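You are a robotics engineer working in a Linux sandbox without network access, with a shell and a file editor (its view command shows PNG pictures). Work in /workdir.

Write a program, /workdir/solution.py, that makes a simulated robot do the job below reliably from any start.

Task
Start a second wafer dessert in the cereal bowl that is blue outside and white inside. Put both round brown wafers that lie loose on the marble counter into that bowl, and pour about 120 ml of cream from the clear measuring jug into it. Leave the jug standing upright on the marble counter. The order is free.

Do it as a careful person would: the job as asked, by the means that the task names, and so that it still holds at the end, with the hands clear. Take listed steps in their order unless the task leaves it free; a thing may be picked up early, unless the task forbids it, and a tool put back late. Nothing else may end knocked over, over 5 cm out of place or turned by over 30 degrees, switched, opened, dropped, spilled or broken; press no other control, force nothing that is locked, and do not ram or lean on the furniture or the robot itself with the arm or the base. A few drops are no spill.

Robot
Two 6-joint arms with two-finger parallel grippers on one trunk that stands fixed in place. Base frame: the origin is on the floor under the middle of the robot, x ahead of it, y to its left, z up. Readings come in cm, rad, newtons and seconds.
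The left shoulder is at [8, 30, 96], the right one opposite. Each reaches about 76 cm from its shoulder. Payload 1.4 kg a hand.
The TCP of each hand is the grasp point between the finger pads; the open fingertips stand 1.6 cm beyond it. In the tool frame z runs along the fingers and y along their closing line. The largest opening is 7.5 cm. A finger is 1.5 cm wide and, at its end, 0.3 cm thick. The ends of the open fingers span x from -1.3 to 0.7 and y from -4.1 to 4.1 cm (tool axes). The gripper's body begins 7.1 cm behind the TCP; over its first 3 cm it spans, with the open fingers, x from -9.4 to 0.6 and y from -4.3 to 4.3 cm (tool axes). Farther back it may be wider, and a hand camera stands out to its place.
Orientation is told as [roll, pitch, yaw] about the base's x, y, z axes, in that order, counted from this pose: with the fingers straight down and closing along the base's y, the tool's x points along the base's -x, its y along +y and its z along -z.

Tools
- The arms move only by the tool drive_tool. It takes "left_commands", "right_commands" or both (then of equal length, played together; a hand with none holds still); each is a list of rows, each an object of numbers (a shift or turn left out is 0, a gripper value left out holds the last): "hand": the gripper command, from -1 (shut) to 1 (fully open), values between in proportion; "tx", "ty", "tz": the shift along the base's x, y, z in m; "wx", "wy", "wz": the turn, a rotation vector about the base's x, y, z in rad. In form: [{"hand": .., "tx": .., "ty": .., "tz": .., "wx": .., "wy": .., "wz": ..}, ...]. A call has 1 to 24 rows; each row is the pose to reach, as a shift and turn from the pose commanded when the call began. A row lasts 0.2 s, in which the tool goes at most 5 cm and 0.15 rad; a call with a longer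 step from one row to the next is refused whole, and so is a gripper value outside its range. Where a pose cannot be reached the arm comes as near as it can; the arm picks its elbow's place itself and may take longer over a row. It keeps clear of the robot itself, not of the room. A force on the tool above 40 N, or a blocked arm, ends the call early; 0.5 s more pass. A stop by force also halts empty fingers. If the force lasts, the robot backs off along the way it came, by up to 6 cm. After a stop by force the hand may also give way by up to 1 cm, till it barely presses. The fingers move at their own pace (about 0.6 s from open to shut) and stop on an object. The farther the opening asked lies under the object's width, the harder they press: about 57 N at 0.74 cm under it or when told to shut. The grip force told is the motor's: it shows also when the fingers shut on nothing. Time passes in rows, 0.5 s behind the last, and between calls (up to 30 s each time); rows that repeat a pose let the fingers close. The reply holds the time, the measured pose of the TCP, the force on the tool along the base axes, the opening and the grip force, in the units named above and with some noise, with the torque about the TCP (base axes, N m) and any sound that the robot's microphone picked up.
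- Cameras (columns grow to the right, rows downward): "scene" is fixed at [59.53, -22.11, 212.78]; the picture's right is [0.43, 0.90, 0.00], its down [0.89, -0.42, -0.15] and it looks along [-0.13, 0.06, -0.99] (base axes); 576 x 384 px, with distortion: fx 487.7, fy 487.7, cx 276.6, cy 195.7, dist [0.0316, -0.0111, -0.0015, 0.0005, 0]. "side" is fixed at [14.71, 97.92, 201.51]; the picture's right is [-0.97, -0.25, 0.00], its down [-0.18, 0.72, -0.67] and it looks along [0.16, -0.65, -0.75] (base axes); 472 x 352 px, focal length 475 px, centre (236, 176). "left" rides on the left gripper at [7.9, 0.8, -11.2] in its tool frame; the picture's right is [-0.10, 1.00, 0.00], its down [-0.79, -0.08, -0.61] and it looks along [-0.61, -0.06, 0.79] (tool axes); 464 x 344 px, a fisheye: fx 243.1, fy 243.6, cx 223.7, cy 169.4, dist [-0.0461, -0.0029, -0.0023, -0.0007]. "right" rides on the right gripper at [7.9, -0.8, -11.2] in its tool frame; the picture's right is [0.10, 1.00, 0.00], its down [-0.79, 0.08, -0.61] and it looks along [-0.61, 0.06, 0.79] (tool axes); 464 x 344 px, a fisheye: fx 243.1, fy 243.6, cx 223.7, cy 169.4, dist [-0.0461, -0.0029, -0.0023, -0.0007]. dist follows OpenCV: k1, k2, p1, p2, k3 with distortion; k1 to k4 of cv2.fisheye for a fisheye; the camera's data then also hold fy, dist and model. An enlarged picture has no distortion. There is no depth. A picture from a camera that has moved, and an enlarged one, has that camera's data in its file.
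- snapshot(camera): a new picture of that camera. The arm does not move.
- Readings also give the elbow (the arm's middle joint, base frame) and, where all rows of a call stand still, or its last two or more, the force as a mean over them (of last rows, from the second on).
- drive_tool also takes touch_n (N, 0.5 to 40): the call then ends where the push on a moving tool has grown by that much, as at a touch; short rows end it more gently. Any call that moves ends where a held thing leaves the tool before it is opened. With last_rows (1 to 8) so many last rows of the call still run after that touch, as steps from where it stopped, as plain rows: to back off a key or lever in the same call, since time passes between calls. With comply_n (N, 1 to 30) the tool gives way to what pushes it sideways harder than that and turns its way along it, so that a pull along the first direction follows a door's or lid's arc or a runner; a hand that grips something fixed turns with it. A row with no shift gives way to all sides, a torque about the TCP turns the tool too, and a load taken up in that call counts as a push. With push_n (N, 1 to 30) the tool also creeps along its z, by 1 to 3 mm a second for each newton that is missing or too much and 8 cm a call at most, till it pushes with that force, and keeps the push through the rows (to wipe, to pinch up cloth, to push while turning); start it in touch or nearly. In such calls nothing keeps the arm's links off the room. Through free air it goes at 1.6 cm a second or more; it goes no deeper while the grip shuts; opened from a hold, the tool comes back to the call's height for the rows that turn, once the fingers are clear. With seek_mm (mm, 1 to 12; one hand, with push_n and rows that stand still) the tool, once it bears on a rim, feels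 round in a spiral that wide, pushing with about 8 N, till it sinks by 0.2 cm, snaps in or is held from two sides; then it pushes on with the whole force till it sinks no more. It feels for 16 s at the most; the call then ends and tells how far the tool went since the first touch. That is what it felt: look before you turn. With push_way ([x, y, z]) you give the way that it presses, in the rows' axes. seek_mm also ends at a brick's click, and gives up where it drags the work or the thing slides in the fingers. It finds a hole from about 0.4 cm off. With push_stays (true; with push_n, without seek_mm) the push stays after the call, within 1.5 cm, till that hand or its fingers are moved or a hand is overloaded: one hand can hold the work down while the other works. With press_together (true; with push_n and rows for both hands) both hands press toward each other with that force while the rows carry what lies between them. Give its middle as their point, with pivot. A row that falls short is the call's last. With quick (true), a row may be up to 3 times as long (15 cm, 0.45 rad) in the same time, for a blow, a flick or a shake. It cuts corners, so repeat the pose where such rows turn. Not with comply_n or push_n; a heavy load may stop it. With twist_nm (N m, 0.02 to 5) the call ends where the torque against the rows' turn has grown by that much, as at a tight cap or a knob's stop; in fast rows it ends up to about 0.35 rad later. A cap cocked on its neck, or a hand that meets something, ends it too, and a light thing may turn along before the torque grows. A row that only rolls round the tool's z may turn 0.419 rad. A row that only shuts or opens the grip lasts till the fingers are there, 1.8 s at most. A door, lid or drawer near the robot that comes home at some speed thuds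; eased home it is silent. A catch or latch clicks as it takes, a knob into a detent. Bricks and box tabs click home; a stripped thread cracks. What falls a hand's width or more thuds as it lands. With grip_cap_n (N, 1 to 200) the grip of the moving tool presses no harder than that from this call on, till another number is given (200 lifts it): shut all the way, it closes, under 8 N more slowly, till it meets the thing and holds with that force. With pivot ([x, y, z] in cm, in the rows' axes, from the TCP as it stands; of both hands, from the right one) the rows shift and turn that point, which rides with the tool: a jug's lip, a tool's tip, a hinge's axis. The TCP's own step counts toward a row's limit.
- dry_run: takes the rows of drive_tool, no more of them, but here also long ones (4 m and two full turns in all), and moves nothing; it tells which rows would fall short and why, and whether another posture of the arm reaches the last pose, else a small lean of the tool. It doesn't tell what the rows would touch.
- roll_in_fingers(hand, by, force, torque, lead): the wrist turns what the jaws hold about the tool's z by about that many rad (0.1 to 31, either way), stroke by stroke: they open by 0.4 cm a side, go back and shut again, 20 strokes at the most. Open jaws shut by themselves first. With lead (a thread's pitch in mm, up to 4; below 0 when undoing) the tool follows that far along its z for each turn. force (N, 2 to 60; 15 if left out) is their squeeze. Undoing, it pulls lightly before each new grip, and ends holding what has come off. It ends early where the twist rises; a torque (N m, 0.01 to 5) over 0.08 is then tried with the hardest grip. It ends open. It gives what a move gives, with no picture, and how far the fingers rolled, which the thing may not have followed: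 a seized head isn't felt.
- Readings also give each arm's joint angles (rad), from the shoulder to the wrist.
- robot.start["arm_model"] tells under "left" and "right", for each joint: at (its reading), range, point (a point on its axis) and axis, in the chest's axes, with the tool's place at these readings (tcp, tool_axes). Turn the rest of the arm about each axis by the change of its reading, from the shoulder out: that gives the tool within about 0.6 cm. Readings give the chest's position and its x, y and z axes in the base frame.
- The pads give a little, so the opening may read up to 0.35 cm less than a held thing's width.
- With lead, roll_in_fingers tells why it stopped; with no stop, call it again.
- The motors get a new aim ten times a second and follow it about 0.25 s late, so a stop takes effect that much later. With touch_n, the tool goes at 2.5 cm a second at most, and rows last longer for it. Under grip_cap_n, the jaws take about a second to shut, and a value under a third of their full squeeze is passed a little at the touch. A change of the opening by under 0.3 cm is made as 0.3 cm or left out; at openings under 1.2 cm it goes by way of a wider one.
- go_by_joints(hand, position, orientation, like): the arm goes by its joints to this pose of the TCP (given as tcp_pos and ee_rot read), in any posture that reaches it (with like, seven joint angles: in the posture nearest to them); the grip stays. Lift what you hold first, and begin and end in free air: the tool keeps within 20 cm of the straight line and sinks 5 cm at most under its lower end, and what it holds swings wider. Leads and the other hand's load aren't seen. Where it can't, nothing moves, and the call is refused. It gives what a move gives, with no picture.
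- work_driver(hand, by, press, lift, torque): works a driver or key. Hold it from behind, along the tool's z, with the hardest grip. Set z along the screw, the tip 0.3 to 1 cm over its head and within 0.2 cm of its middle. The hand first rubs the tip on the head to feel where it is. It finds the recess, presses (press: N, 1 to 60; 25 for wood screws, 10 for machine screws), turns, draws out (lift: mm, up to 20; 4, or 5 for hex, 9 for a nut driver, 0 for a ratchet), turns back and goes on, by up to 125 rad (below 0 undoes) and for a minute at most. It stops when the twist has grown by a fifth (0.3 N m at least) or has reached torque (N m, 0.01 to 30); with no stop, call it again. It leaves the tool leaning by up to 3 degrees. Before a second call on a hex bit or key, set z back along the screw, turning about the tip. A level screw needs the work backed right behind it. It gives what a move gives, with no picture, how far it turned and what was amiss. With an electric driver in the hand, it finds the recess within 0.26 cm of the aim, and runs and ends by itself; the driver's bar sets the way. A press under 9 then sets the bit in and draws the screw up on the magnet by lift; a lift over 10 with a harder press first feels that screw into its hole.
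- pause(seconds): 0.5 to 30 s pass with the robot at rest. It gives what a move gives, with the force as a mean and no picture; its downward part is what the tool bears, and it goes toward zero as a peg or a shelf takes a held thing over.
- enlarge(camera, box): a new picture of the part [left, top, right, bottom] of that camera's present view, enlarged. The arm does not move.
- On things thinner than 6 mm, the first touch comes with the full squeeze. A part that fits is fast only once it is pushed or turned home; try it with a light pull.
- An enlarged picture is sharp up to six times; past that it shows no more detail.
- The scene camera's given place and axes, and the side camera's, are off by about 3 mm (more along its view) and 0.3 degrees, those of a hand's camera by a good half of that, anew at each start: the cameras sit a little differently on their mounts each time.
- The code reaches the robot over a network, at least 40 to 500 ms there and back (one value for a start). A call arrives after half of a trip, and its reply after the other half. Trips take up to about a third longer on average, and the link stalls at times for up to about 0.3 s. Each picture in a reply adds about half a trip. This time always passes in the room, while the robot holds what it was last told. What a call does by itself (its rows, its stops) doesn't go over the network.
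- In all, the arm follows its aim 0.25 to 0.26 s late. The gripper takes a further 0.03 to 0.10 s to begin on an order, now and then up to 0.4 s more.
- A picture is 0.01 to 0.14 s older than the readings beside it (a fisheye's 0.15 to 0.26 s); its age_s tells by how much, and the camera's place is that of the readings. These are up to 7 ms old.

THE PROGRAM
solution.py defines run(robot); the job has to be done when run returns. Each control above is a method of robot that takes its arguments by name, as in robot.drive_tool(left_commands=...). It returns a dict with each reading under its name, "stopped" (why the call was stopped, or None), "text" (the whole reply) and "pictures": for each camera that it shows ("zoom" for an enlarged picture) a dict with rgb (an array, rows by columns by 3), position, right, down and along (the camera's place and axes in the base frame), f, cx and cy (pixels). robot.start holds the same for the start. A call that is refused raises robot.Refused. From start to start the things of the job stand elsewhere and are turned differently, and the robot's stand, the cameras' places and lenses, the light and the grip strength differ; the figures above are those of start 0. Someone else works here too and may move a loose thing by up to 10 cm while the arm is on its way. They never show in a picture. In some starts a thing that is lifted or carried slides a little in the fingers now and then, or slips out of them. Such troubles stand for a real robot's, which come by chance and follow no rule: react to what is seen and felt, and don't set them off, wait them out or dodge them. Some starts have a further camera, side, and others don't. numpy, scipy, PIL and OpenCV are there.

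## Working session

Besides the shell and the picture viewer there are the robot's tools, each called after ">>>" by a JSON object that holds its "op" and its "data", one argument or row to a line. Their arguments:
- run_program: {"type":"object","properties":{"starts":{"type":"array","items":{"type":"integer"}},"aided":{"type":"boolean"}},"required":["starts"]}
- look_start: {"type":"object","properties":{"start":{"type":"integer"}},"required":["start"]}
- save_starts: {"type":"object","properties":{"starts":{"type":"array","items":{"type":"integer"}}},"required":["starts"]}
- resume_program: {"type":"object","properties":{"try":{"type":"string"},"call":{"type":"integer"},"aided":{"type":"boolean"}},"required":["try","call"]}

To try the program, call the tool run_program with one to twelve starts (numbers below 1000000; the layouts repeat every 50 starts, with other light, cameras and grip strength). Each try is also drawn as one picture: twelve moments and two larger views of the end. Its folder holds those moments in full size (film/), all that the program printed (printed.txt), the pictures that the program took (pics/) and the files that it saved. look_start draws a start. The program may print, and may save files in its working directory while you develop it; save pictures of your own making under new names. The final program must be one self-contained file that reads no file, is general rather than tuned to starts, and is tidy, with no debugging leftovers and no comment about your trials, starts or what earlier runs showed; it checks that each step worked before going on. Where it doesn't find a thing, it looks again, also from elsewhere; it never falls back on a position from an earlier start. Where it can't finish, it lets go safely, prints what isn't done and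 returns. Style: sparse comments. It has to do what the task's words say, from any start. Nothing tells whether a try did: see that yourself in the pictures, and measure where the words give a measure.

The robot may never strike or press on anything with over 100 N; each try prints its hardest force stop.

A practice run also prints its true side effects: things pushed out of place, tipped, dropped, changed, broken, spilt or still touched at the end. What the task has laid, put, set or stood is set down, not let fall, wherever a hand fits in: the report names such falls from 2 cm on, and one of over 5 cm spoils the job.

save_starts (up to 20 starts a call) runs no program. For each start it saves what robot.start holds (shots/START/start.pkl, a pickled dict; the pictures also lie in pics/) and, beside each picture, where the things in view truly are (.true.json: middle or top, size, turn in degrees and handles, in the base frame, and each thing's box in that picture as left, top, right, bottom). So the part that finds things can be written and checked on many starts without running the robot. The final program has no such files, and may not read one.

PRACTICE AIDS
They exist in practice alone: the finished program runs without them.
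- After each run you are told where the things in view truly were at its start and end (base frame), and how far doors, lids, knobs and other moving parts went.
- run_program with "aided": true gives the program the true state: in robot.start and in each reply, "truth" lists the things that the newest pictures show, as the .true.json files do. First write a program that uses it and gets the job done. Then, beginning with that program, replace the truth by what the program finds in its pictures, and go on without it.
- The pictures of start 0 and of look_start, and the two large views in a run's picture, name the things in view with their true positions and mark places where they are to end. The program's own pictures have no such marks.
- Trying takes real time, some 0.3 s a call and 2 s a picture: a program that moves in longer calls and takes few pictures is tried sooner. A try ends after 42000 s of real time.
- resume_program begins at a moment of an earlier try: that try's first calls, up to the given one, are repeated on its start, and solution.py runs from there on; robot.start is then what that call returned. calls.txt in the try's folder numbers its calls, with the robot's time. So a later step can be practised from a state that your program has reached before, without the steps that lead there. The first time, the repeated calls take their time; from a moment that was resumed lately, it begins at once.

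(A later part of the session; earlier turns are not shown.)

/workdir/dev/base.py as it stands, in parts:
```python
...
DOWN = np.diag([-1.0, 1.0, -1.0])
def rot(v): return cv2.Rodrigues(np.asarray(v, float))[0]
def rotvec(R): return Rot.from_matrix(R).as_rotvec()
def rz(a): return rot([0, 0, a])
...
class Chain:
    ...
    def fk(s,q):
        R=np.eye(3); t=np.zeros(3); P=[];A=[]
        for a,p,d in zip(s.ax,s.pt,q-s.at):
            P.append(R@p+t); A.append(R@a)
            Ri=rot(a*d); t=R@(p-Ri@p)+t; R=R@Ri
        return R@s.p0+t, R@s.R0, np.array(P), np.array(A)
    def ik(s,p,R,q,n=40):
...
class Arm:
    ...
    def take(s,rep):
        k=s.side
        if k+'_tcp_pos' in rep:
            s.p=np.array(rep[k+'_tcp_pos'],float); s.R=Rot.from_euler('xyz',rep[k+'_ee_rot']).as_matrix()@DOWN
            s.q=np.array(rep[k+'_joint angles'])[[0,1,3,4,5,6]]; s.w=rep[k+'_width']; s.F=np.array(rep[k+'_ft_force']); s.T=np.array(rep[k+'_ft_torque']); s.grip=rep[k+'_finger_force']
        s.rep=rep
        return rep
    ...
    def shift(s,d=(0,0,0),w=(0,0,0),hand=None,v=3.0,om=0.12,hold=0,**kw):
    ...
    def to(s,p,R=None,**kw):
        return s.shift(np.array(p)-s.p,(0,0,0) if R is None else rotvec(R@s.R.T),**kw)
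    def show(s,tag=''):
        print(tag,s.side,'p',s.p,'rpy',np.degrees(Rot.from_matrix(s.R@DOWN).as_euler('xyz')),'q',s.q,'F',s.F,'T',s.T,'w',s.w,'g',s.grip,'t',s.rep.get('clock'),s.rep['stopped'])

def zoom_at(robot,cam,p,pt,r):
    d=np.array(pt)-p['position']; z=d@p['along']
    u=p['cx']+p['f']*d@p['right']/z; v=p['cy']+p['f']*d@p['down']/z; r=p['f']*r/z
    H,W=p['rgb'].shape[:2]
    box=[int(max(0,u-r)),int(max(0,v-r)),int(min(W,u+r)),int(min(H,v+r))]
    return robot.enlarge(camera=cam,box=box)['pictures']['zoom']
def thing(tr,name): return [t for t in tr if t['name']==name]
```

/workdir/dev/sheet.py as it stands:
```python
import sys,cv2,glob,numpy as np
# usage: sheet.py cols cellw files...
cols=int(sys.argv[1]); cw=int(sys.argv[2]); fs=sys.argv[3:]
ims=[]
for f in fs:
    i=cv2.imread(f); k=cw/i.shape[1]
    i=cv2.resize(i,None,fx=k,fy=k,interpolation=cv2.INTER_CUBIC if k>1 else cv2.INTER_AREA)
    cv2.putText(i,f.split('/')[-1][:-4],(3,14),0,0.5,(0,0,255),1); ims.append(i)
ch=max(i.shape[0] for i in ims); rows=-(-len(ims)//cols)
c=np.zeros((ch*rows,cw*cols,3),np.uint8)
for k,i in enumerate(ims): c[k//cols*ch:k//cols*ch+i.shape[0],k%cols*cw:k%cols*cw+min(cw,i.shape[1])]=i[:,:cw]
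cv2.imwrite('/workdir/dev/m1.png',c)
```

```bash
cd /workdir; cat > dev/vis.py <<'E'
import json, numpy as np, cv2
def load(f):
    p=json.load(open(f+'.json')); p={k:(np.array(v) if isinstance(v,list) else v) for k,v in p.items()}
    p['rgb']=cv2.imread(f+'.png')[:,:,::-1].copy(); return p
def project(p,X):
    d=(np.asarray(X,float)-p['position'])@np.array([p['right'],p['down'],p['along']]).T
    if p.get('model')=='fisheye':
        r=np.hypot(d[...,0],d[...,1])+1e-9; t=np.arctan2(r,d[...,2]); k=p['dist']
        s=t*(1+k[0]*t**2+k[1]*t**4+k[2]*t**6+k[3]*t**8)/r
        x,y=d[...,0]*s,d[...,1]*s
    else:
        x,y=d[...,0]/d[...,2],d[...,1]/d[...,2]
        if 'dist' in p:
            k=p['dist']; r2=x*x+y*y; g=1+k[0]*r2+k[1]*r2**2+k[4]*r2**3
            x,y=x*g+2*k[2]*x*y+k[3]*(r2+2*x*x),y*g+k[2]*(r2+2*y*y)+2*k[3]*x*y
    return np.stack([p['cx']+p['f']*x,p['cy']+p.get('fy',p['f'])*y],-1)
def plane(p,o,a,b,ra,rb,ppc=40,grid=True):
    A,B=np.meshgrid(np.arange(*ra,1/ppc),np.arange(*rb,1/ppc)[::-1])
    uv=project(p,np.array(o)+A[...,None]*np.array(a)+B[...,None]*np.array(b)).astype('f4')
    im=cv2.remap(p['rgb'],uv[...,0],uv[...,1],cv2.INTER_CUBIC)[:,:,::-1].copy()
    if grid:
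        for i in range(int(np.ceil(ra[0])),int(ra[1])+1):
            for j in range(int(np.ceil(rb[0])),int(rb[1])+1):
                cv2.circle(im,(int((i-ra[0])*ppc),int((rb[1]-j)*ppc)),2 if i%5==0 and j%5==0 else 1,(0,0,255) if i%5==0 and j%5==0 else (0,160,0),-1)
    return im
E
python3 - <<'E'
import sys; sys.path.insert(0,'dev')
from vis import *
a=np.radians(6); r=np.array([np.cos(a),np.sin(a),0]); t=np.array([-np.sin(a),np.cos(a),0]); z=np.array([0,0,1.])
c=np.array([47.5,-22.9,90])
A=plane(load('runs/003_start0/pics/002_zoom'),c+z*14.4,r,t,(-10,10),(-9,9))
B=plane(load('runs/003_start0/pics/004_zoom'),c,r,z,(-10,10),(-1,17))
cv2.imwrite('dev/m1.png',np.hstack([A,B]))
E
```

```text
(no output)
```

View /workdir/dev/m1.png

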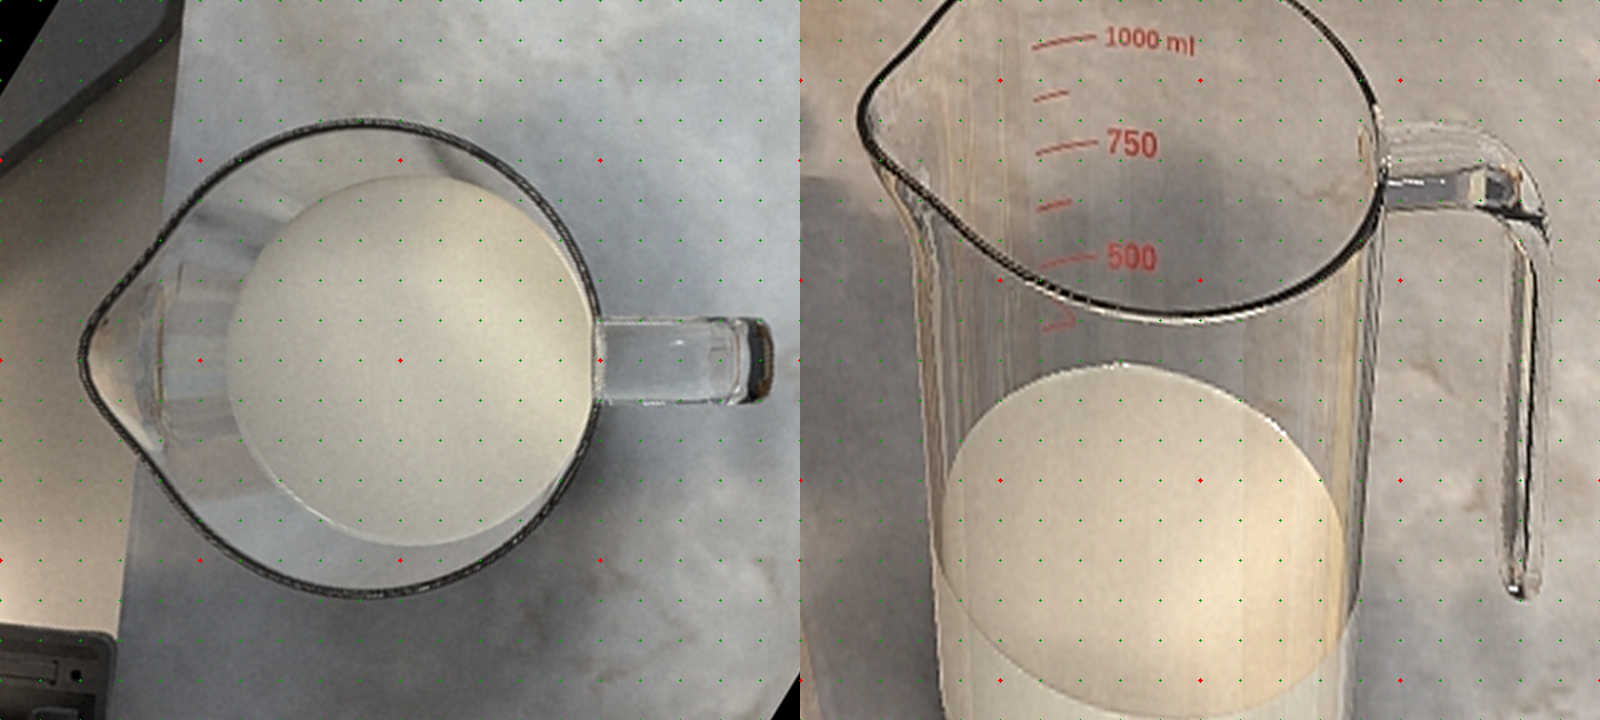

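```bash
cd /workdir; cat >> dev/base.py <<'E'
def aim(az,pitch,roll=0):
    return rz(np.radians(az))@rot([0,-np.radians(pitch),0])@rz(np.radians(roll))@DOWN
def follow(A,poses,hand=None,hold=0,**kw):
    p0,R0=A.p.copy(),A.R.copy()
    poses=list(poses)+[poses[-1]]*hold
    for i in range(0,len(poses),24):
        rows=[dict(zip(('tx','ty','tz','wx','wy','wz'),map(float,np.r_[(p-p0)/100,rotvec(R@R0.T)]))) for p,R in poses[i:i+24]]
        if hand is not None:
            for r in rows: r['hand']=hand
        rep=A.rows(rows,**kw); p0,R0=poses[i:i+24][-1]
        if rep['stopped']: print('STOP',rep['stopped']); break
    return rep
def jto(A,p,R,v=3.5,om=0.12,**kw):
    q,ok=A.chain.ik(p,R,A.q,n=100)
    if not ok: print('no ik',p,q)
    for n in range(1,200):
        ps=[A.chain.fk(A.q+(q-A.q)*i/n)[:2] for i in range(n+1)]
        if all(np.linalg.norm(a[0]-b[0])<v and np.linalg.norm(rotvec(a[1]@b[1].T))<om for a,b in zip(ps,ps[1:])): break
    return follow(A,ps[1:],**kw)
def jug_truth(tr):
    t=thing(tr,'measuring jug')[0]; a=np.radians(t['yaw']); r=np.array([np.cos(a),np.sin(a),0])
    c=np.array(t['centre'])-1.5*r; c[2]=90
    return c,r,t
def opening(w): return float(np.clip(w/7.5*2-1,-1,1))
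E
cat > dev/e2.py <<'E'
def run(robot):
    st=robot.start
    L=Arm(robot,'left',st); R=Arm(robot,'right',st)
    sc=st['pictures']['scene']; sd=st['pictures']['side']
    c,r,t=jug_truth(st['truth']); bowl=np.array(thing(st['truth'],'cereal bowl')[0]['centre'])
    G=aim(t['yaw']+90,60); g=c+9.5*r+[0,0,8]
    jto(R,g-G[:,2]*10,G,hand=opening(3.0)); R.show('pre')
    R.to(g-G[:,2]*10,G); R.show('pre'); print(g-G[:,2]*10)
    robot.snapshot(camera='right')
    R.to(g-G[:,2]*4,G); R.show('near')
    robot.snapshot(camera='right')
    R.to(g+G[:,2]*1,G,v=1); R.show('in')
    robot.snapshot(camera='right')
    zoom_at(robot,'scene',sc,c+[0,0,10],14)
    R.shift(hand=-1,hold=5); R.show('shut'); print(jug_truth(R.rep['truth'])[2])
    R.shift((0,0,4),v=1); R.show('lift');
    print(jug_truth(robot.snapshot(camera='right')['truth'])[2])
    zoom_at(robot,'side',sd,c+[0,0,10],14)
    R.take(robot.pause(seconds=5)); R.show('wait')
    print(jug_truth(robot.snapshot(camera='scene')['truth'])[2])
    R.shift((0,0,4),v=1); R.show('lift');
    for k in range(2):
        R.shift(w=np.cross([0,0,1],-r)*0.4,om=0.05); R.show('tilt')
        print(jug_truth(robot.snapshot(camera='right')['truth'])[2])
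    zoom_at(robot,'side',sd,c+[0,0,14],14)
E
cat dev/base.py dev/e2.py > solution.py
```

```text
(no output)
```

>>> {"op": "run_program", "data": {
  "starts": [2],
  "aided": true
}}

```text
start 2: the program ran to its end; ended at 22 s after 20 calls; force stops 0; side effects: jug tipped; jug is still touched; picture: runs/005_start2/film.png
truly, at the start (base frame, cm): vanilla wafer middle [42.3, 25.7, 90.4], turned 142.0 degrees; cereal bowl middle [49.1, 1.6, 93.4], turned -176.0 degrees; vanilla wafer middle [37.6, -6.0, 90.4], turned 167.0 degrees; measuring jug middle [47.9, -22.5, 97.2], turned -95.0 degrees; counter front top [46.0, -5.0, 90.0], turned -90.0 degrees; kitchen scale tare button middle [54.8, 59.9, 91.9], slid to -0.0 (shut 0.0, open 0.2); top utensil unit drawer middle [57.3, 53.0, 78.0], slid to 0.0 (shut 0.0, open 47.5); stemless glass middle [72.0, 44.0, 96.0], turned -92.0 degrees
truly, at the end (base frame, cm): vanilla wafer middle [42.3, 25.7, 90.4], turned 142.0 degrees; cereal bowl middle [49.1, 1.6, 93.4], turned -176.0 degrees; vanilla wafer middle [37.6, -6.0, 90.4], turned 167.0 degrees; measuring jug middle [48.2, -24.8, 99.5], turned -86.0 degrees; counter front top [46.0, -5.0, 90.0], turned -90.0 degrees; banana slice middle [73.5, -14.8, 93.7], turned 74.0 degrees; banana slice middle [76.6, -17.6, 93.9], turned -150.0 degrees; banana slice middle [74.7, -11.9, 93.4], turned -38.0 degrees; banana slice middle [76.6, -14.6, 93.1], turned 46.0 degrees; stand mixer beater middle [72.0, -56.0, 103.1], turned to 0.0 degrees (shut 0.0, open 180.0); mixer bowl middle [72.0, -57.8, 101.6], turned -90.0 degrees; banana slice middle [79.7, -17.1, 93.2], turned 129.0 degrees; banana slice middle [76.7, -9.8, 93.1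], turned -120.0 degrees; banana slice middle [82.7, -18.0, 93.4], turned -65.0 degrees; embossed plate middle [80.2, -12.4, 92.9], turned -78.0 degrees; banana slice middle [84.6, -23.0, 92.4], turned -70.0 degrees
truly, parts that move: kitchen scale tare button slides from 0 (shut) to 2 (open) mm: -0 at the start, -0 to -0 on the way, -0 at the end; top utensil unit drawer slides from 0 (shut) to 475 (open) mm: 0 at the start, 0 to 0 on the way, 0 at the end; stand mixer beater turns from 0 (shut) to 180 (open) degrees: 0 at the start, 0 to 0 on the way, 0 at the end
0.06 -0.52  2.33  0.3   1.7   0.07] F [ 3.7 -1.2  4.6] T [-0.03  0.13  0.03] w 2.96 g 0.0 t 2.8 None
pre right p [ 38.63 -29.69 103.03] rpy [ -0.   -59.87  -4.87] q [ 0.07 -0.52  2.33  0.29  1.7   0.07] F [ 2.  -0.7  2.1] T [0.   0.08 0.09] w 2.96 g 0.1 t 3.5 None
[ 38.58 -29.71 103.  ]
near right p [ 43.52 -29.95  99.8 ] rpy [ -0.29 -60.1   -5.1 ] q [ 0.05 -0.29  2.33  0.06  1.7   0.07] F [-2.3  1.  -0.2] T [ 0.02  0.13 -0.05] w 2.96 g 0.1 t 4.6 None
in right p [ 47.67 -30.61  97.04] rpy [ -0.17 -59.3   -4.93] q [ 0.02 -0.08  2.27 -0.07  1.66  0.05] F [-8.3  2.1 -1.2] T [ 0.01  0.09 -0.05] w 2.96 g 0.0 t 6.4 None
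shut right p [ 47.94 -30.52  97.34] rpy [  1.2  -59.47  -6.3 ] q [ 0.02 -0.08  2.25 -0.07  1.66  0.06] F [-3.6 -0.1 -0.3] T [0.23 0.07 0.12] w 0.96 g 52.1 t 8.6 None
{'name': 'measuring jug', 'centre': [48.3, -22.5, 97.4], 'size': [17.3, 12.0, 14.5], 'yaw': -89.0, 'tilt': 1, 'foot_top_z': [89.9, 104.8], 'handles': [[48.5, -30.6, 98.2]]}
lift right p [ 46.94 -30.82  98.28] rpy [ -2.29 -54.2   -2.86] q [ 0.01 -0.09  2.15  0.13  1.66  0.04] F [-1.  0. -8.] T [-0.22 -0.16  0.03] w 0.96 g 52.1 t 9.9 None
{'name': 'measuring jug', 'centre': [47.3, -22.9, 97.8], 'size': [17.3, 12.0, 14.5], 'yaw': -89.0, 'tilt': 6, 'foot_top_z': [89.6, 106.1], 'handles': [[47.5, -30.8, 99.0]]}
wait right p [ 46.92 -30.84  98.3 ] rpy [ -2.41 -54.2   -2.81] q [ 0.01 -0.09  2.15  0.13  1.66  0.04] F [ 0.3  0.  -7.2] T [-0.21 -0.17  0.01] w 0.96 g 52.1 t 15.6 None
{'name': 'measuring jug', 'centre': [47.3, -22.9, 97.8], 'size': [17.3, 12.0, 14.5], 'yaw': -89.0, 'tilt': 7, 'foot_top_z': [89.6, 106.1], 'handles': [[47.5, -30.9, 99.0]]}
lift right p [ 46.38 -31.06 101.24] rpy [ -4.18 -51.51  -1.32] q [ 0.01 -0.1   2.02  0.33  1.67  0.02] F [-0.7  0.  -8.9] T [-0.41 -0.09  0.05] w 0.96 g 52.0 t 17.1 None
tilt right p [ 46.58 -30.98 102.87] rpy [-37.07 -46.41  27.5 ] q [ 0.16 -0.1   2.01  0.29  1.97 -0.24] F [ 0.4 -0.8 -2.1] T [-0.27  0.09  0.03] w 0.96 g 52.0 t 19.2 None
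{'name': 'measuring jug', 'centre': [46.5, -24.1, 99.3], 'size': [17.3, 12.0, 14.5], 'yaw': -85.0, 'tilt': 27, 'foot_top_z': [88.2, 110.4], 'handles': [[47.2, -30.9, 103.4]]}
tilt right p [ 48.17 -30.14 105.06] rpy [-61.71 -37.82  46.52] q [ 0.28 -0.05  2.06  0.06  2.23 -0.53] F [-2.2 -0.6  0.1] T [0.16 0.12 0.12] w 0.96 g 51.9 t 21.5 None
{'name': 'measuring jug', 'centre': [48.2, -24.8, 99.5], 'size': [17.3, 12.0, 14.5], 'yaw': -86.0, 'tilt': 46, 'foot_top_z': [87.9, 111.2], 'handles': [[48.7, -29.9, 105.8]]}
```

```bash
cd /workdir; python3 dev/sheet.py 3 580 $(ls runs/005_start2/pics/*.png | grep -v /000 | grep -v scene)
```

```text
(no output)
```

View /workdir/dev/m1.png

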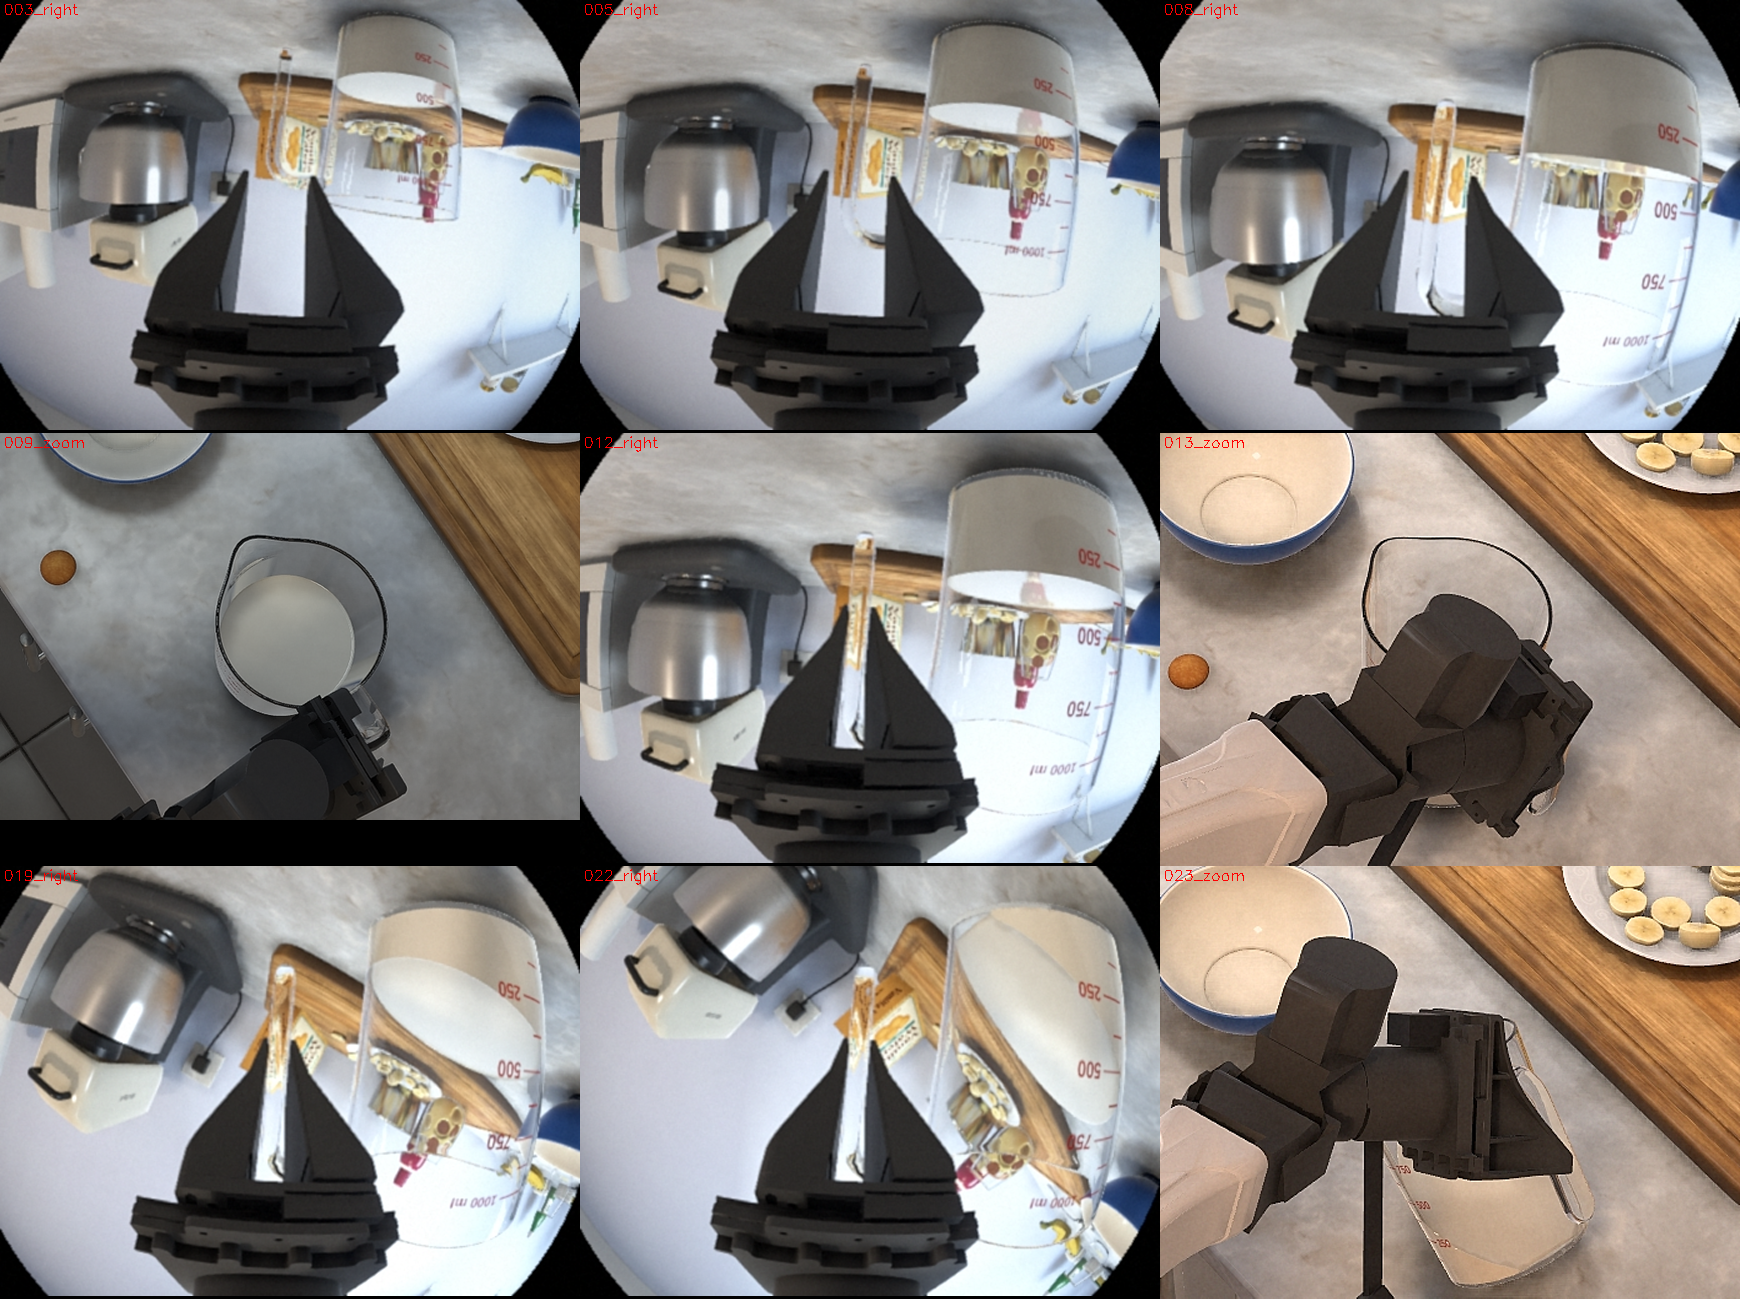

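```bash
cd /workdir
cat >> dev/base.py <<'E'
def settle(A,p,R,n=4,tol=0.25,atol=0.012,**kw):
    for i in range(n):
        if np.linalg.norm(p-A.p)<tol and np.linalg.norm(rotvec(R@A.R.T))<atol: break
        A.to(p,R,**kw)
def hzoom(robot,cam,box): return robot.enlarge(camera=cam,box=[int(b) for b in box])
def proj(p,X):
    d=(np.asarray(X,float)-p['position'])@np.array([p['right'],p['down'],p['along']]).T
    r=np.hypot(d[...,0],d[...,1])+1e-9; t=np.arctan2(r,d[...,2]); k=p['dist']
    s=t*(1+k[0]*t**2+k[1]*t**4+k[2]*t**6+k[3]*t**8)/r
    return np.stack([p['cx']+p['f']*d[...,0]*s,p['cy']+p['fy']*d[...,1]*s],-1)
E
cat > dev/e3.py <<'E'
def run(robot):
    st=robot.start
    L=Arm(robot,'left',st); R=Arm(robot,'right',st)
    sc=st['pictures']['scene']; sd=st['pictures']['side']
    c,r,t=jug_truth(st['truth']); bowl=np.array(thing(st['truth'],'cereal bowl')[0]['centre'])
    jto(L,bowl+[-8,16,12],aim(-55,30)); L.show('watch')
    lp=robot.snapshot(camera='left')['pictures']['left']; u=proj(lp,bowl); box=[u[0]-80,max(0,u[1]-60),u[0]+80,u[1]+60]
    z=hzoom(robot,'left',box); print(z['text'],{k:v for k,v in z['pictures']['zoom'].items() if k!='rgb'})
    G=aim(t['yaw']+90,60); g=c+9.5*r+[0,0,8]
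    jto(R,g-G[:,2]*10,G,hand=opening(3.0))
    settle(R,g-G[:,2]*4,G); R.show('near')
    settle(R,g+G[:,2]*1,G,v=1); R.show('in')
    R.shift(hand=-1,hold=5); R.show('shut'); print(jug_truth(R.rep['truth'])[2])
    p0,R0=R.p.copy(),R.R.copy()
    c,r,t=jug_truth(robot.snapshot(camera='right')['truth'])
    for dz in (1,2,3,4,4):
        R.to(p0+[0,0,dz],R0,v=0.7,om=0.03); R.show('lift'); print(jug_truth(R.rep['truth'])[2])
    J0=rz(np.radians(t['yaw'])); lip0=c-7.1*r+[0,0,14.4]
    Rrel=J0.T@R0; prel=J0.T@(p0-lip0)
    def pose(th,lip,az=-90):
        J=rz(np.radians(az))@rot([0,-np.radians(th),0]); return lip+J@prel,J@Rrel
    b=bowl*[1,1,0]
    way=[(0,lip0+[0,0,4]),(15,b+[0,-9,107]),(30,b+[0,-6,105]),(45,b+[0,-3.5,102.5]),(55,b+[0,-2.5,101])]
    for th,lip in way:
        R.to(*pose(th,lip),v=1,om=0.04); R.show(th)
    for th in (58,61,63,65,67,69,71,73):
        settle(R,*pose(th,b+[0,-2.5,100.5]),n=1,v=1,om=0.01,hold=8); R.show(th)
        print(jug_truth(hzoom(robot,'left',box)['truth'])[2])
        if th in (61,67,73): robot.snapshot(camera='right'); zoom_at(robot,'scene',sc,bowl,13); zoom_at(robot,'side',sd,bowl+[0,-4,4],13)
    R.take(robot.pause(seconds=5)); hzoom(robot,'left',box)
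    for th,lip in way[::-1]:
        R.to(*pose(th,lip),v=1,om=0.04); R.show(th)
    hzoom(robot,'left',box); zoom_at(robot,'scene',sc,bowl,9)
    for dz in (2,1,0,-0.5,-0.5,-0.5):
        R.to(p0+[0,0,dz],R0,v=0.7,om=0.03); R.show('down'); print(jug_truth(R.rep['truth'])[2])
    R.shift(hand=opening(3),hold=4); R.show('open')
    R.to(g-G[:,2]*10,G,v=1)
    robot.snapshot(camera='right')
E
cat dev/base.py dev/e3.py > solution.py
```

```text
(no output)
```

>>> {"op": "run_program", "data": {
  "starts": [2],
  "aided": true
}}

```text
start 2: the program ran to its end; ended at 81 s after 63 calls; force stops 0; side effects: none; picture: runs/006_start2/film.png
truly, at the start (base frame, cm): vanilla wafer middle [42.3, 25.7, 90.4], turned 142.0 degrees; cereal bowl middle [49.1, 1.6, 93.4], turned -176.0 degrees; vanilla wafer middle [37.6, -6.0, 90.4], turned 167.0 degrees; measuring jug middle [47.9, -22.5, 97.2], turned -95.0 degrees; counter front top [46.0, -5.0, 90.0], turned -90.0 degrees; kitchen scale tare button middle [54.8, 59.9, 91.9], slid to -0.0 (shut 0.0, open 0.2); top utensil unit drawer middle [57.3, 53.0, 78.0], slid to 0.0 (shut 0.0, open 47.5); stemless glass middle [72.0, 44.0, 96.0], turned -92.0 degrees
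truly, at the end (base frame, cm): vanilla wafer middle [42.3, 25.7, 90.4], turned 142.0 degrees; cereal bowl middle [49.1, 1.6, 93.4], turned -176.0 degrees; vanilla wafer middle [37.6, -6.0, 90.4], turned 167.0 degrees; measuring jug middle [49.3, -22.6, 97.2], turned -90.0 degrees; counter front top [46.0, -5.0, 90.0], turned -90.0 degrees; banana slice middle [73.5, -14.8, 93.7], turned 74.0 degrees; banana slice middle [76.6, -17.6, 93.9], turned -150.0 degrees; banana slice middle [74.7, -11.9, 93.4], turned -38.0 degrees; stemless glass middle [72.0, 44.0, 96.0], turned -92.0 degrees; banana slice middle [76.6, -14.6, 93.1], turned 46.0 degrees; stand mixer beater middle [72.0, -56.0, 103.1], turned to 0.0 degrees (shut 0.0, open 180.0); vanilla wafer middle [81.3, 3.9, 100.9], turned -114.0 degrees; mixer bowl middle [72.0, -57.8, 101.6], turned -90.0 degrees; serving spoon middle [80.6, 30.1, 91.3], turned -6.0 degrees; banana slice middle [76.7, -9.8, 93.1], turned -120.0 degrees; banana slice middle [79.7, -17.1, 93.2], turned 129.0 degrees
truly, parts that move: kitchen scale tare button slides from 0 (shut) to 2 (open) mm: -0 at the start, -0 to -0 on the way, -0 at the end; top utensil unit drawer slides from 0 (shut) to 475 (open) mm: 0 at the start, 0 to 0 on the way, 0 at the end; stand mixer beater turns from 0 (shut) to 180 (open) degrees: 0 at the start, 0 to 0 on the way, 0 at the end
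8.1   16.62] q [ 0.3  -0.07  1.97  0.23  2.07  0.01] F [ 3.6  2.5 -0.3] T [-0.26  0.09 -0.01] w 0.96 g 52.1 t 67.5 None
0 right p [ 47.54 -30.5  101.47] rpy [  3.32 -59.87 -11.  ] q [ 0.03 -0.14  2.14  0.1   1.71  0.11] F [ 4.4  1.3 -0.7] T [-0.3   0.15 -0.02] w 0.96 g 52.0 t 69.5 None
down right p [ 48.29 -30.45 100.29] rpy [  4.58 -61.02  -8.88] q [ 0.   -0.11  2.19  0.01  1.63  0.08] F [1.3 0.9 0.6] T [-0.24  0.1   0.  ] w 0.96 g 52.1 t 70.8 None
{'name': 'measuring jug', 'centre': [48.8, -22.5, 99.3], 'size': [17.3, 12.0, 14.5], 'yaw': -90.0, 'tilt': 1, 'foot_top_z': [91.9, 106.7], 'handles': [[48.9, -30.5, 100.1]]}
down right p [ 48.22 -30.61  98.66] rpy [  1.89 -60.68  -6.07] q [ 0.01 -0.09  2.23 -0.05  1.64  0.06] F [1.6 0.1 1.7] T [-0.18  0.15 -0.02] w 0.96 g 51.9 t 72.0 None
{'name': 'measuring jug', 'centre': [48.7, -22.7, 97.5], 'size': [17.3, 12.0, 14.5], 'yaw': -89.0, 'tilt': 2, 'foot_top_z': [89.9, 105.2], 'handles': [[48.8, -30.7, 98.4]]}
down right p [ 48.69 -30.46  98.41] rpy [  2.64 -62.17  -6.7 ] q [ 0.01 -0.08  2.25 -0.11  1.64  0.06] F [-0.1 -0.6  1.3] T [-0.11  0.12  0.04] w 0.96 g 51.6 t 72.9 None
{'name': 'measuring jug', 'centre': [49.2, -22.7, 97.4], 'size': [17.3, 12.0, 14.5], 'yaw': -89.0, 'tilt': 1, 'foot_top_z': [89.9, 104.9], 'handles': [[49.3, -30.7, 98.3]]}
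down right p [ 48.73 -30.43  98.25] rpy [  3.5  -62.4   -7.68] q [ 0.01 -0.08  2.25 -0.12  1.64  0.07] F [-0.3 -0.4  3.4] T [0.07 0.21 0.12] w 0.96 g 52.5 t 73.9 None
{'name': 'measuring jug', 'centre': [49.3, -22.6, 97.3], 'size': [17.3, 12.0, 14.5], 'yaw': -89.0, 'tilt': 1, 'foot_top_z': [90.0, 104.7], 'handles': [[49.3, -30.6, 98.1]]}
down right p [ 48.75 -30.43  98.07] rpy [  4.24 -62.17  -8.59] q [ 0.01 -0.07  2.26 -0.13  1.64  0.07] F [-1.6 -1.9  4.1] T [0.17 0.09 0.16] w 0.96 g 51.9 t 74.9 None
{'name': 'measuring jug', 'centre': [49.3, -22.6, 97.3], 'size': [17.3, 12.0, 14.5], 'yaw': -90.0, 'tilt': 0, 'foot_top_z': [90.0, 104.6], 'handles': [[49.4, -30.6, 98.0]]}
down right p [ 48.75 -30.42  98.01] rpy [  4.07 -62.28  -8.59] q [ 0.01 -0.07  2.26 -0.13  1.64  0.07] F [-3.5 -2.1  3.2] T [0.35 0.14 0.16] w 0.96 g 52.4 t 75.8 None
{'name': 'measuring jug', 'centre': [49.3, -22.6, 97.2], 'size': [17.3, 12.0, 14.5], 'yaw': -90.0, 'tilt': 0, 'foot_top_z': [90.0, 104.5], 'handles': [[49.4, -30.6, 98.0]]}
open right p [ 48.57 -30.38  97.03] rpy [  2.23 -60.68  -6.53] q [ 0.01 -0.06  2.26 -0.12  1.64  0.06] F [-1.1 -1.   2.4] T [ 0.08 -0.09  0.03] w 2.96 g 0.0 t 77.6 None
```

```bash
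cd /workdir; sed -e "s/'name': 'measuring jug', //; s/'size': \[17.3, 12.0, 14.5\], //; s/, 'handles.*//" runs/006_start2/printed.txt | cut -c1-330 | head -42 | cut -c1-230; python3 dev/sheet.py 4 440 $(ls runs/006_start2/pics/*.png | grep -v /000 | head -24)
```

```text
watch left p [ 40.91  17.92 105.41] rpy [  0.   -29.62 -54.6 ] q [ 0.26  0.16  1.38  1.19  1.25 -0.63] F [-7.2  1.2 -5.8] T [0.09 0.02 0.12] w 7.5 g 0.1 t 2.6 None
2.61 times; it has an f, cx and cy of its own {'position': array([ 34.34,  28.44, 111.24]), 'right': array([0.86, 0.51, 0.05]), 'down': array([ 0.16, -0.36,  0.92]), 'along': array([ 0.48, -0.78, -0.39]), 'f': 633.9, 'cx': 272.0, 
near right p [ 43.79 -30.12  99.94] rpy [ -0.   -60.1   -4.93] q [ 0.04 -0.28  2.32  0.06  1.68  0.06] F [-0.5 -0.7  0.7] T [0.04 0.14 0.05] w 2.96 g 0.1 t 7.5 None
in right p [ 48.08 -30.66  97.38] rpy [ -0.29 -59.7   -4.81] q [ 0.02 -0.07  2.25 -0.07  1.66  0.05] F [-4.7  0.3 -1.4] T [-0.03 -0.12 -0.04] w 2.96 g 0.1 t 9.8 None
shut right p [ 48.33 -30.49  97.67] rpy [  1.89 -60.5   -6.25] q [ 0.01 -0.07  2.25 -0.09  1.64  0.06] F [-3.4  0.4 -0.3] T [ 0.27 -0.05  0.15] w 0.98 g 51.7 t 11.7 None
{'centre': [48.7, -22.5, 97.3], 'yaw': -88.0, 'tilt': 1, 'foot_top_z': [89.9, 104.7]
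lift right p [ 48.22 -30.5   97.84] rpy [  1.6  -59.47  -5.9 ] q [ 0.01 -0.07  2.23 -0.05  1.64  0.06] F [-0.4  0.4 -4.6] T [ 0.03 -0.27 -0.09] w 0.96 g 52.2 t 12.8 None
{'centre': [48.7, -22.5, 97.4], 'yaw': -88.0, 'tilt': 2, 'foot_top_z': [89.9, 104.9]
lift right p [ 47.91 -30.69  98.31] rpy [ -0.69 -57.7   -3.78] q [ 0.01 -0.08  2.19  0.03  1.65  0.04] F [ 1.3 -0.1 -5. ] T [-0.08 -0.19  0.  ] w 0.96 g 52.3 t 14.1 None
{'centre': [48.4, -22.7, 97.6], 'yaw': -88.0, 'tilt': 4, 'foot_top_z': [89.7, 105.5]
lift right p [ 47.42 -30.85  98.7 ] rpy [ -2.01 -56.32  -3.32] q [ 0.01 -0.09  2.17  0.09  1.67  0.04] F [-1.5 -0.9 -7.6] T [-0.33 -0.08  0.05] w 0.96 g 51.8 t 15.4 None
{'centre': [48.0, -23.1, 97.8], 'yaw': -89.0, 'tilt': 6, 'foot_top_z': [89.6, 105.9]
lift right p [ 48.08 -30.76 100.62] rpy [ -0.29 -58.61  -4.87] q [ 0.01 -0.1   2.13  0.1   1.66  0.05] F [-0.8  0.3 -8.3] T [-0.53  0.1   0.  ] w 0.96 g 52.3 t 17.0 None
{'centre': [48.6, -23.0, 99.8], 'yaw': -90.0, 'tilt': 3, 'foot_top_z': [91.9, 107.7]
lift right p [ 48.44 -30.6  101.51] rpy [  0.69 -60.1   -5.61] q [ 0.01 -0.11  2.12  0.09  1.65  0.05] F [ 0.5  0.6 -7.2] T [-0.52  0.13 -0.04] w 0.96 g 52.3 t 17.9 None
{'centre': [49.0, -22.9, 100.7], 'yaw': -90.0, 'tilt': 2, 'foot_top_z': [93.1, 108.4]
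0 right p [ 48.24 -30.34 102.85] rpy [  2.86 -62.28  -8.42] q [ 0.02 -0.14  2.12  0.08  1.67  0.08] F [ 6.2 -1.4 -1.3] T [-0.52  0.12  0.12] w 0.96 g 51.7 t 18.7 None
15 right p [ 48.2  -25.2  104.84] rpy [-28.99 -58.9   21.77] q [ 0.28 -0.1   2.01  0.18  1.99 -0.06] F [-2.9 -2.2 -6.8] T [-0.33  0.05  0.01] w 0.96 g 52.3 t 20.7 None
30 right p [ 49.   -21.94 107.83] rpy [-53.29 -51.8   41.77] q [ 0.45 -0.    1.87  0.2   2.27 -0.23] F [-0.5 -1.1 -3.8] T [-0.34  0.22  0.07] w 0.96 g 52.5 t 22.7 None
45 right p [ 48.94 -18.1  109.92] rpy [-69.5 -42.4  53. ] q [ 0.6   0.1   1.78  0.15  2.52 -0.41] F [-4.5 -4.2 -6.7] T [-0.21  0.13  0.08] w 0.96 g 51.4 t 24.7 None
55 right p [ 48.99 -15.79 111.12] rpy [-77.29 -34.49  56.38] q [ 0.68  0.19  1.71  0.08  2.68 -0.58] F [-0.2  1.  -4.7] T [-0.25  0.16 -0.03] w 0.96 g 51.7 t 26.4 None
58 right p [ 48.68 -15.29 111.44] rpy [-77.98 -32.72  55.98] q [ 0.7   0.21  1.68  0.11  2.71 -0.59] F [-1.7 -3.2 -6. ] T [-0.1   0.1   0.08] w 0.96 g 51.4 t 29.8 None
{'centre': [49.6, -12.3, 104.2], 'yaw': -95.0, 'tilt': 58, 'foot_top_z': [92.9, 115.5]
61 right p [ 48.53 -14.71 112.2 ] rpy [-80.73 -29.51  56.78] q [ 0.72  0.23  1.66  0.07  2.76 -0.68] F [ 0.3 -0.5 -4. ] T [-0.1   0.1   0.02] w 0.96 g 52.5 t 33.7 None
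{'centre': [49.5, -12.3, 104.8], 'yaw': -97.0, 'tilt': 61, 'foot_top_z': [93.5, 116.0]
63 right p [ 48.43 -14.49 112.31] rpy [-80.67 -28.19  56.72] q [ 0.72  0.24  1.65  0.09  2.77 -0.69] F [-3.5 -4.4 -6.3] T [0.01 0.03 0.04] w 0.96 g 51.7 t 37.0 None
{'centre': [49.3, -12.2, 104.8], 'yaw': -96.0, 'tilt': 62, 'foot_top_z': [93.7, 116.0]
65 right p [ 48.44 -13.98 113.16] rpy [-82.91 -26.3   57.52] q [ 0.74  0.26  1.64  0.02  2.8  -0.79] F [ 0.1 -2.  -2.9] T [-0.06  0.1   0.08] w 0.96 g 51.9 t 40.4 None
{'centre': [49.4, -12.1, 105.6], 'yaw': -98.0, 'tilt': 65, 'foot_top_z': [94.5, 116.7]
67 right p [ 48.48 -13.64 113.17] rpy [-83.31 -24.12  57.64] q [ 0.74  0.27  1.62  0.01  2.82 -0.82] F [-2.8 -3.8 -4.5] T [-0.01  0.04  0.05] w 0.96 g 52.0 t 43.7 None
{'centre': [49.4, -12.1, 105.6], 'yaw': -97.0, 'tilt': 67, 'foot_top_z': [94.6, 116.5]
69 right p [ 48.43 -13.11 113.98] rpy [-84.68 -22.8   58.61] q [ 0.76  0.28  1.62 -0.05  2.83 -0.91] F [-1.2 -0.9 -2.8] T [-0.01  0.11  0.06] w 0.96 g 52.3 t 47.2 None
{'centre': [49.4, -11.8, 106.3], 'yaw': -98.0, 'tilt': 69, 'foot_top_z': [95.5, 117.2]
71 right p [ 48.5  -12.76 114.03] rpy [-86.   -21.08  58.27] q [ 0.76  0.3   1.62 -0.12  2.85 -0.98] F [-1.4 -2.2 -3.1] T [-0.01  0.03  0.04] w 0.96 g 51.9 t 50.4 None
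{'centre': [49.5, -11.8, 106.4], 'yaw': -100.0, 'tilt': 71, 'foot_top_z': [95.6, 117.1]
73 right p [ 48.45 -12.19 114.72] rpy [-87.2  -19.31  59.42] q [ 0.78  0.3   1.63 -0.19  2.86 -1.07] F [-0.1 -0.9 -0.6] T [-0.06  0.07  0.06] w 0.96 g 52.1 t 53.7 None
{'centre': [49.4, -11.5, 107.1], 'yaw': -102.0, 'tilt': 73, 'foot_top_z': [96.4, 117.7]
55 right p [ 48.39 -15.47 110.2 ] rpy [-74.83 -32.2   53.17] q [ 0.69  0.23  1.65  0.25  2.71 -0.48] F [ 5.6  7.1 -0.4] T [-0.08 -0.01 -0.1 ] w 0.96 g 52.0 t 61.9 None
45 right p [ 48.22 -18.55 109.24] rpy [-66.81 -40.68  48.3 ] q [ 0.61  0.13  1.73  0.29  2.56 -0.33] F [ 0.9  1.8 -0.5] T [-0.14  0.16  0.05] w 0.96 g 52.3 t 63.6 None
30 right p [ 48.11 -22.43 107.26] rpy [-51.11 -51.22  35.98] q [ 0.46  0.01  1.85  0.28  2.33 -0.14] F [5.1 5.4 0.7] T [-0.26  0.05 -0.07] w 0.96 g 52.2 t 65.5 None
15 right p [ 48.17 -25.26 104.49] rpy [-28.02 -58.1   16.62] q [ 0.3  -0.07  1.97  0.23  2.07  0.01] F [ 3.6  2.5 -0.3] T [-0.26  0.09 -0.01] w 0.96 g 52.1 t 67.5 None
0 right p [ 47.54 -30.5  101.47] rpy [  3.32 -59.87 -11.  ] q [ 0.03 -0.14  2.14  0.1   1.71  0.11] F [ 4.4  1.3 -0.7] T [-0.3   0.15 -0.02] w 0.96 g 52.0 t 69.5 None
```

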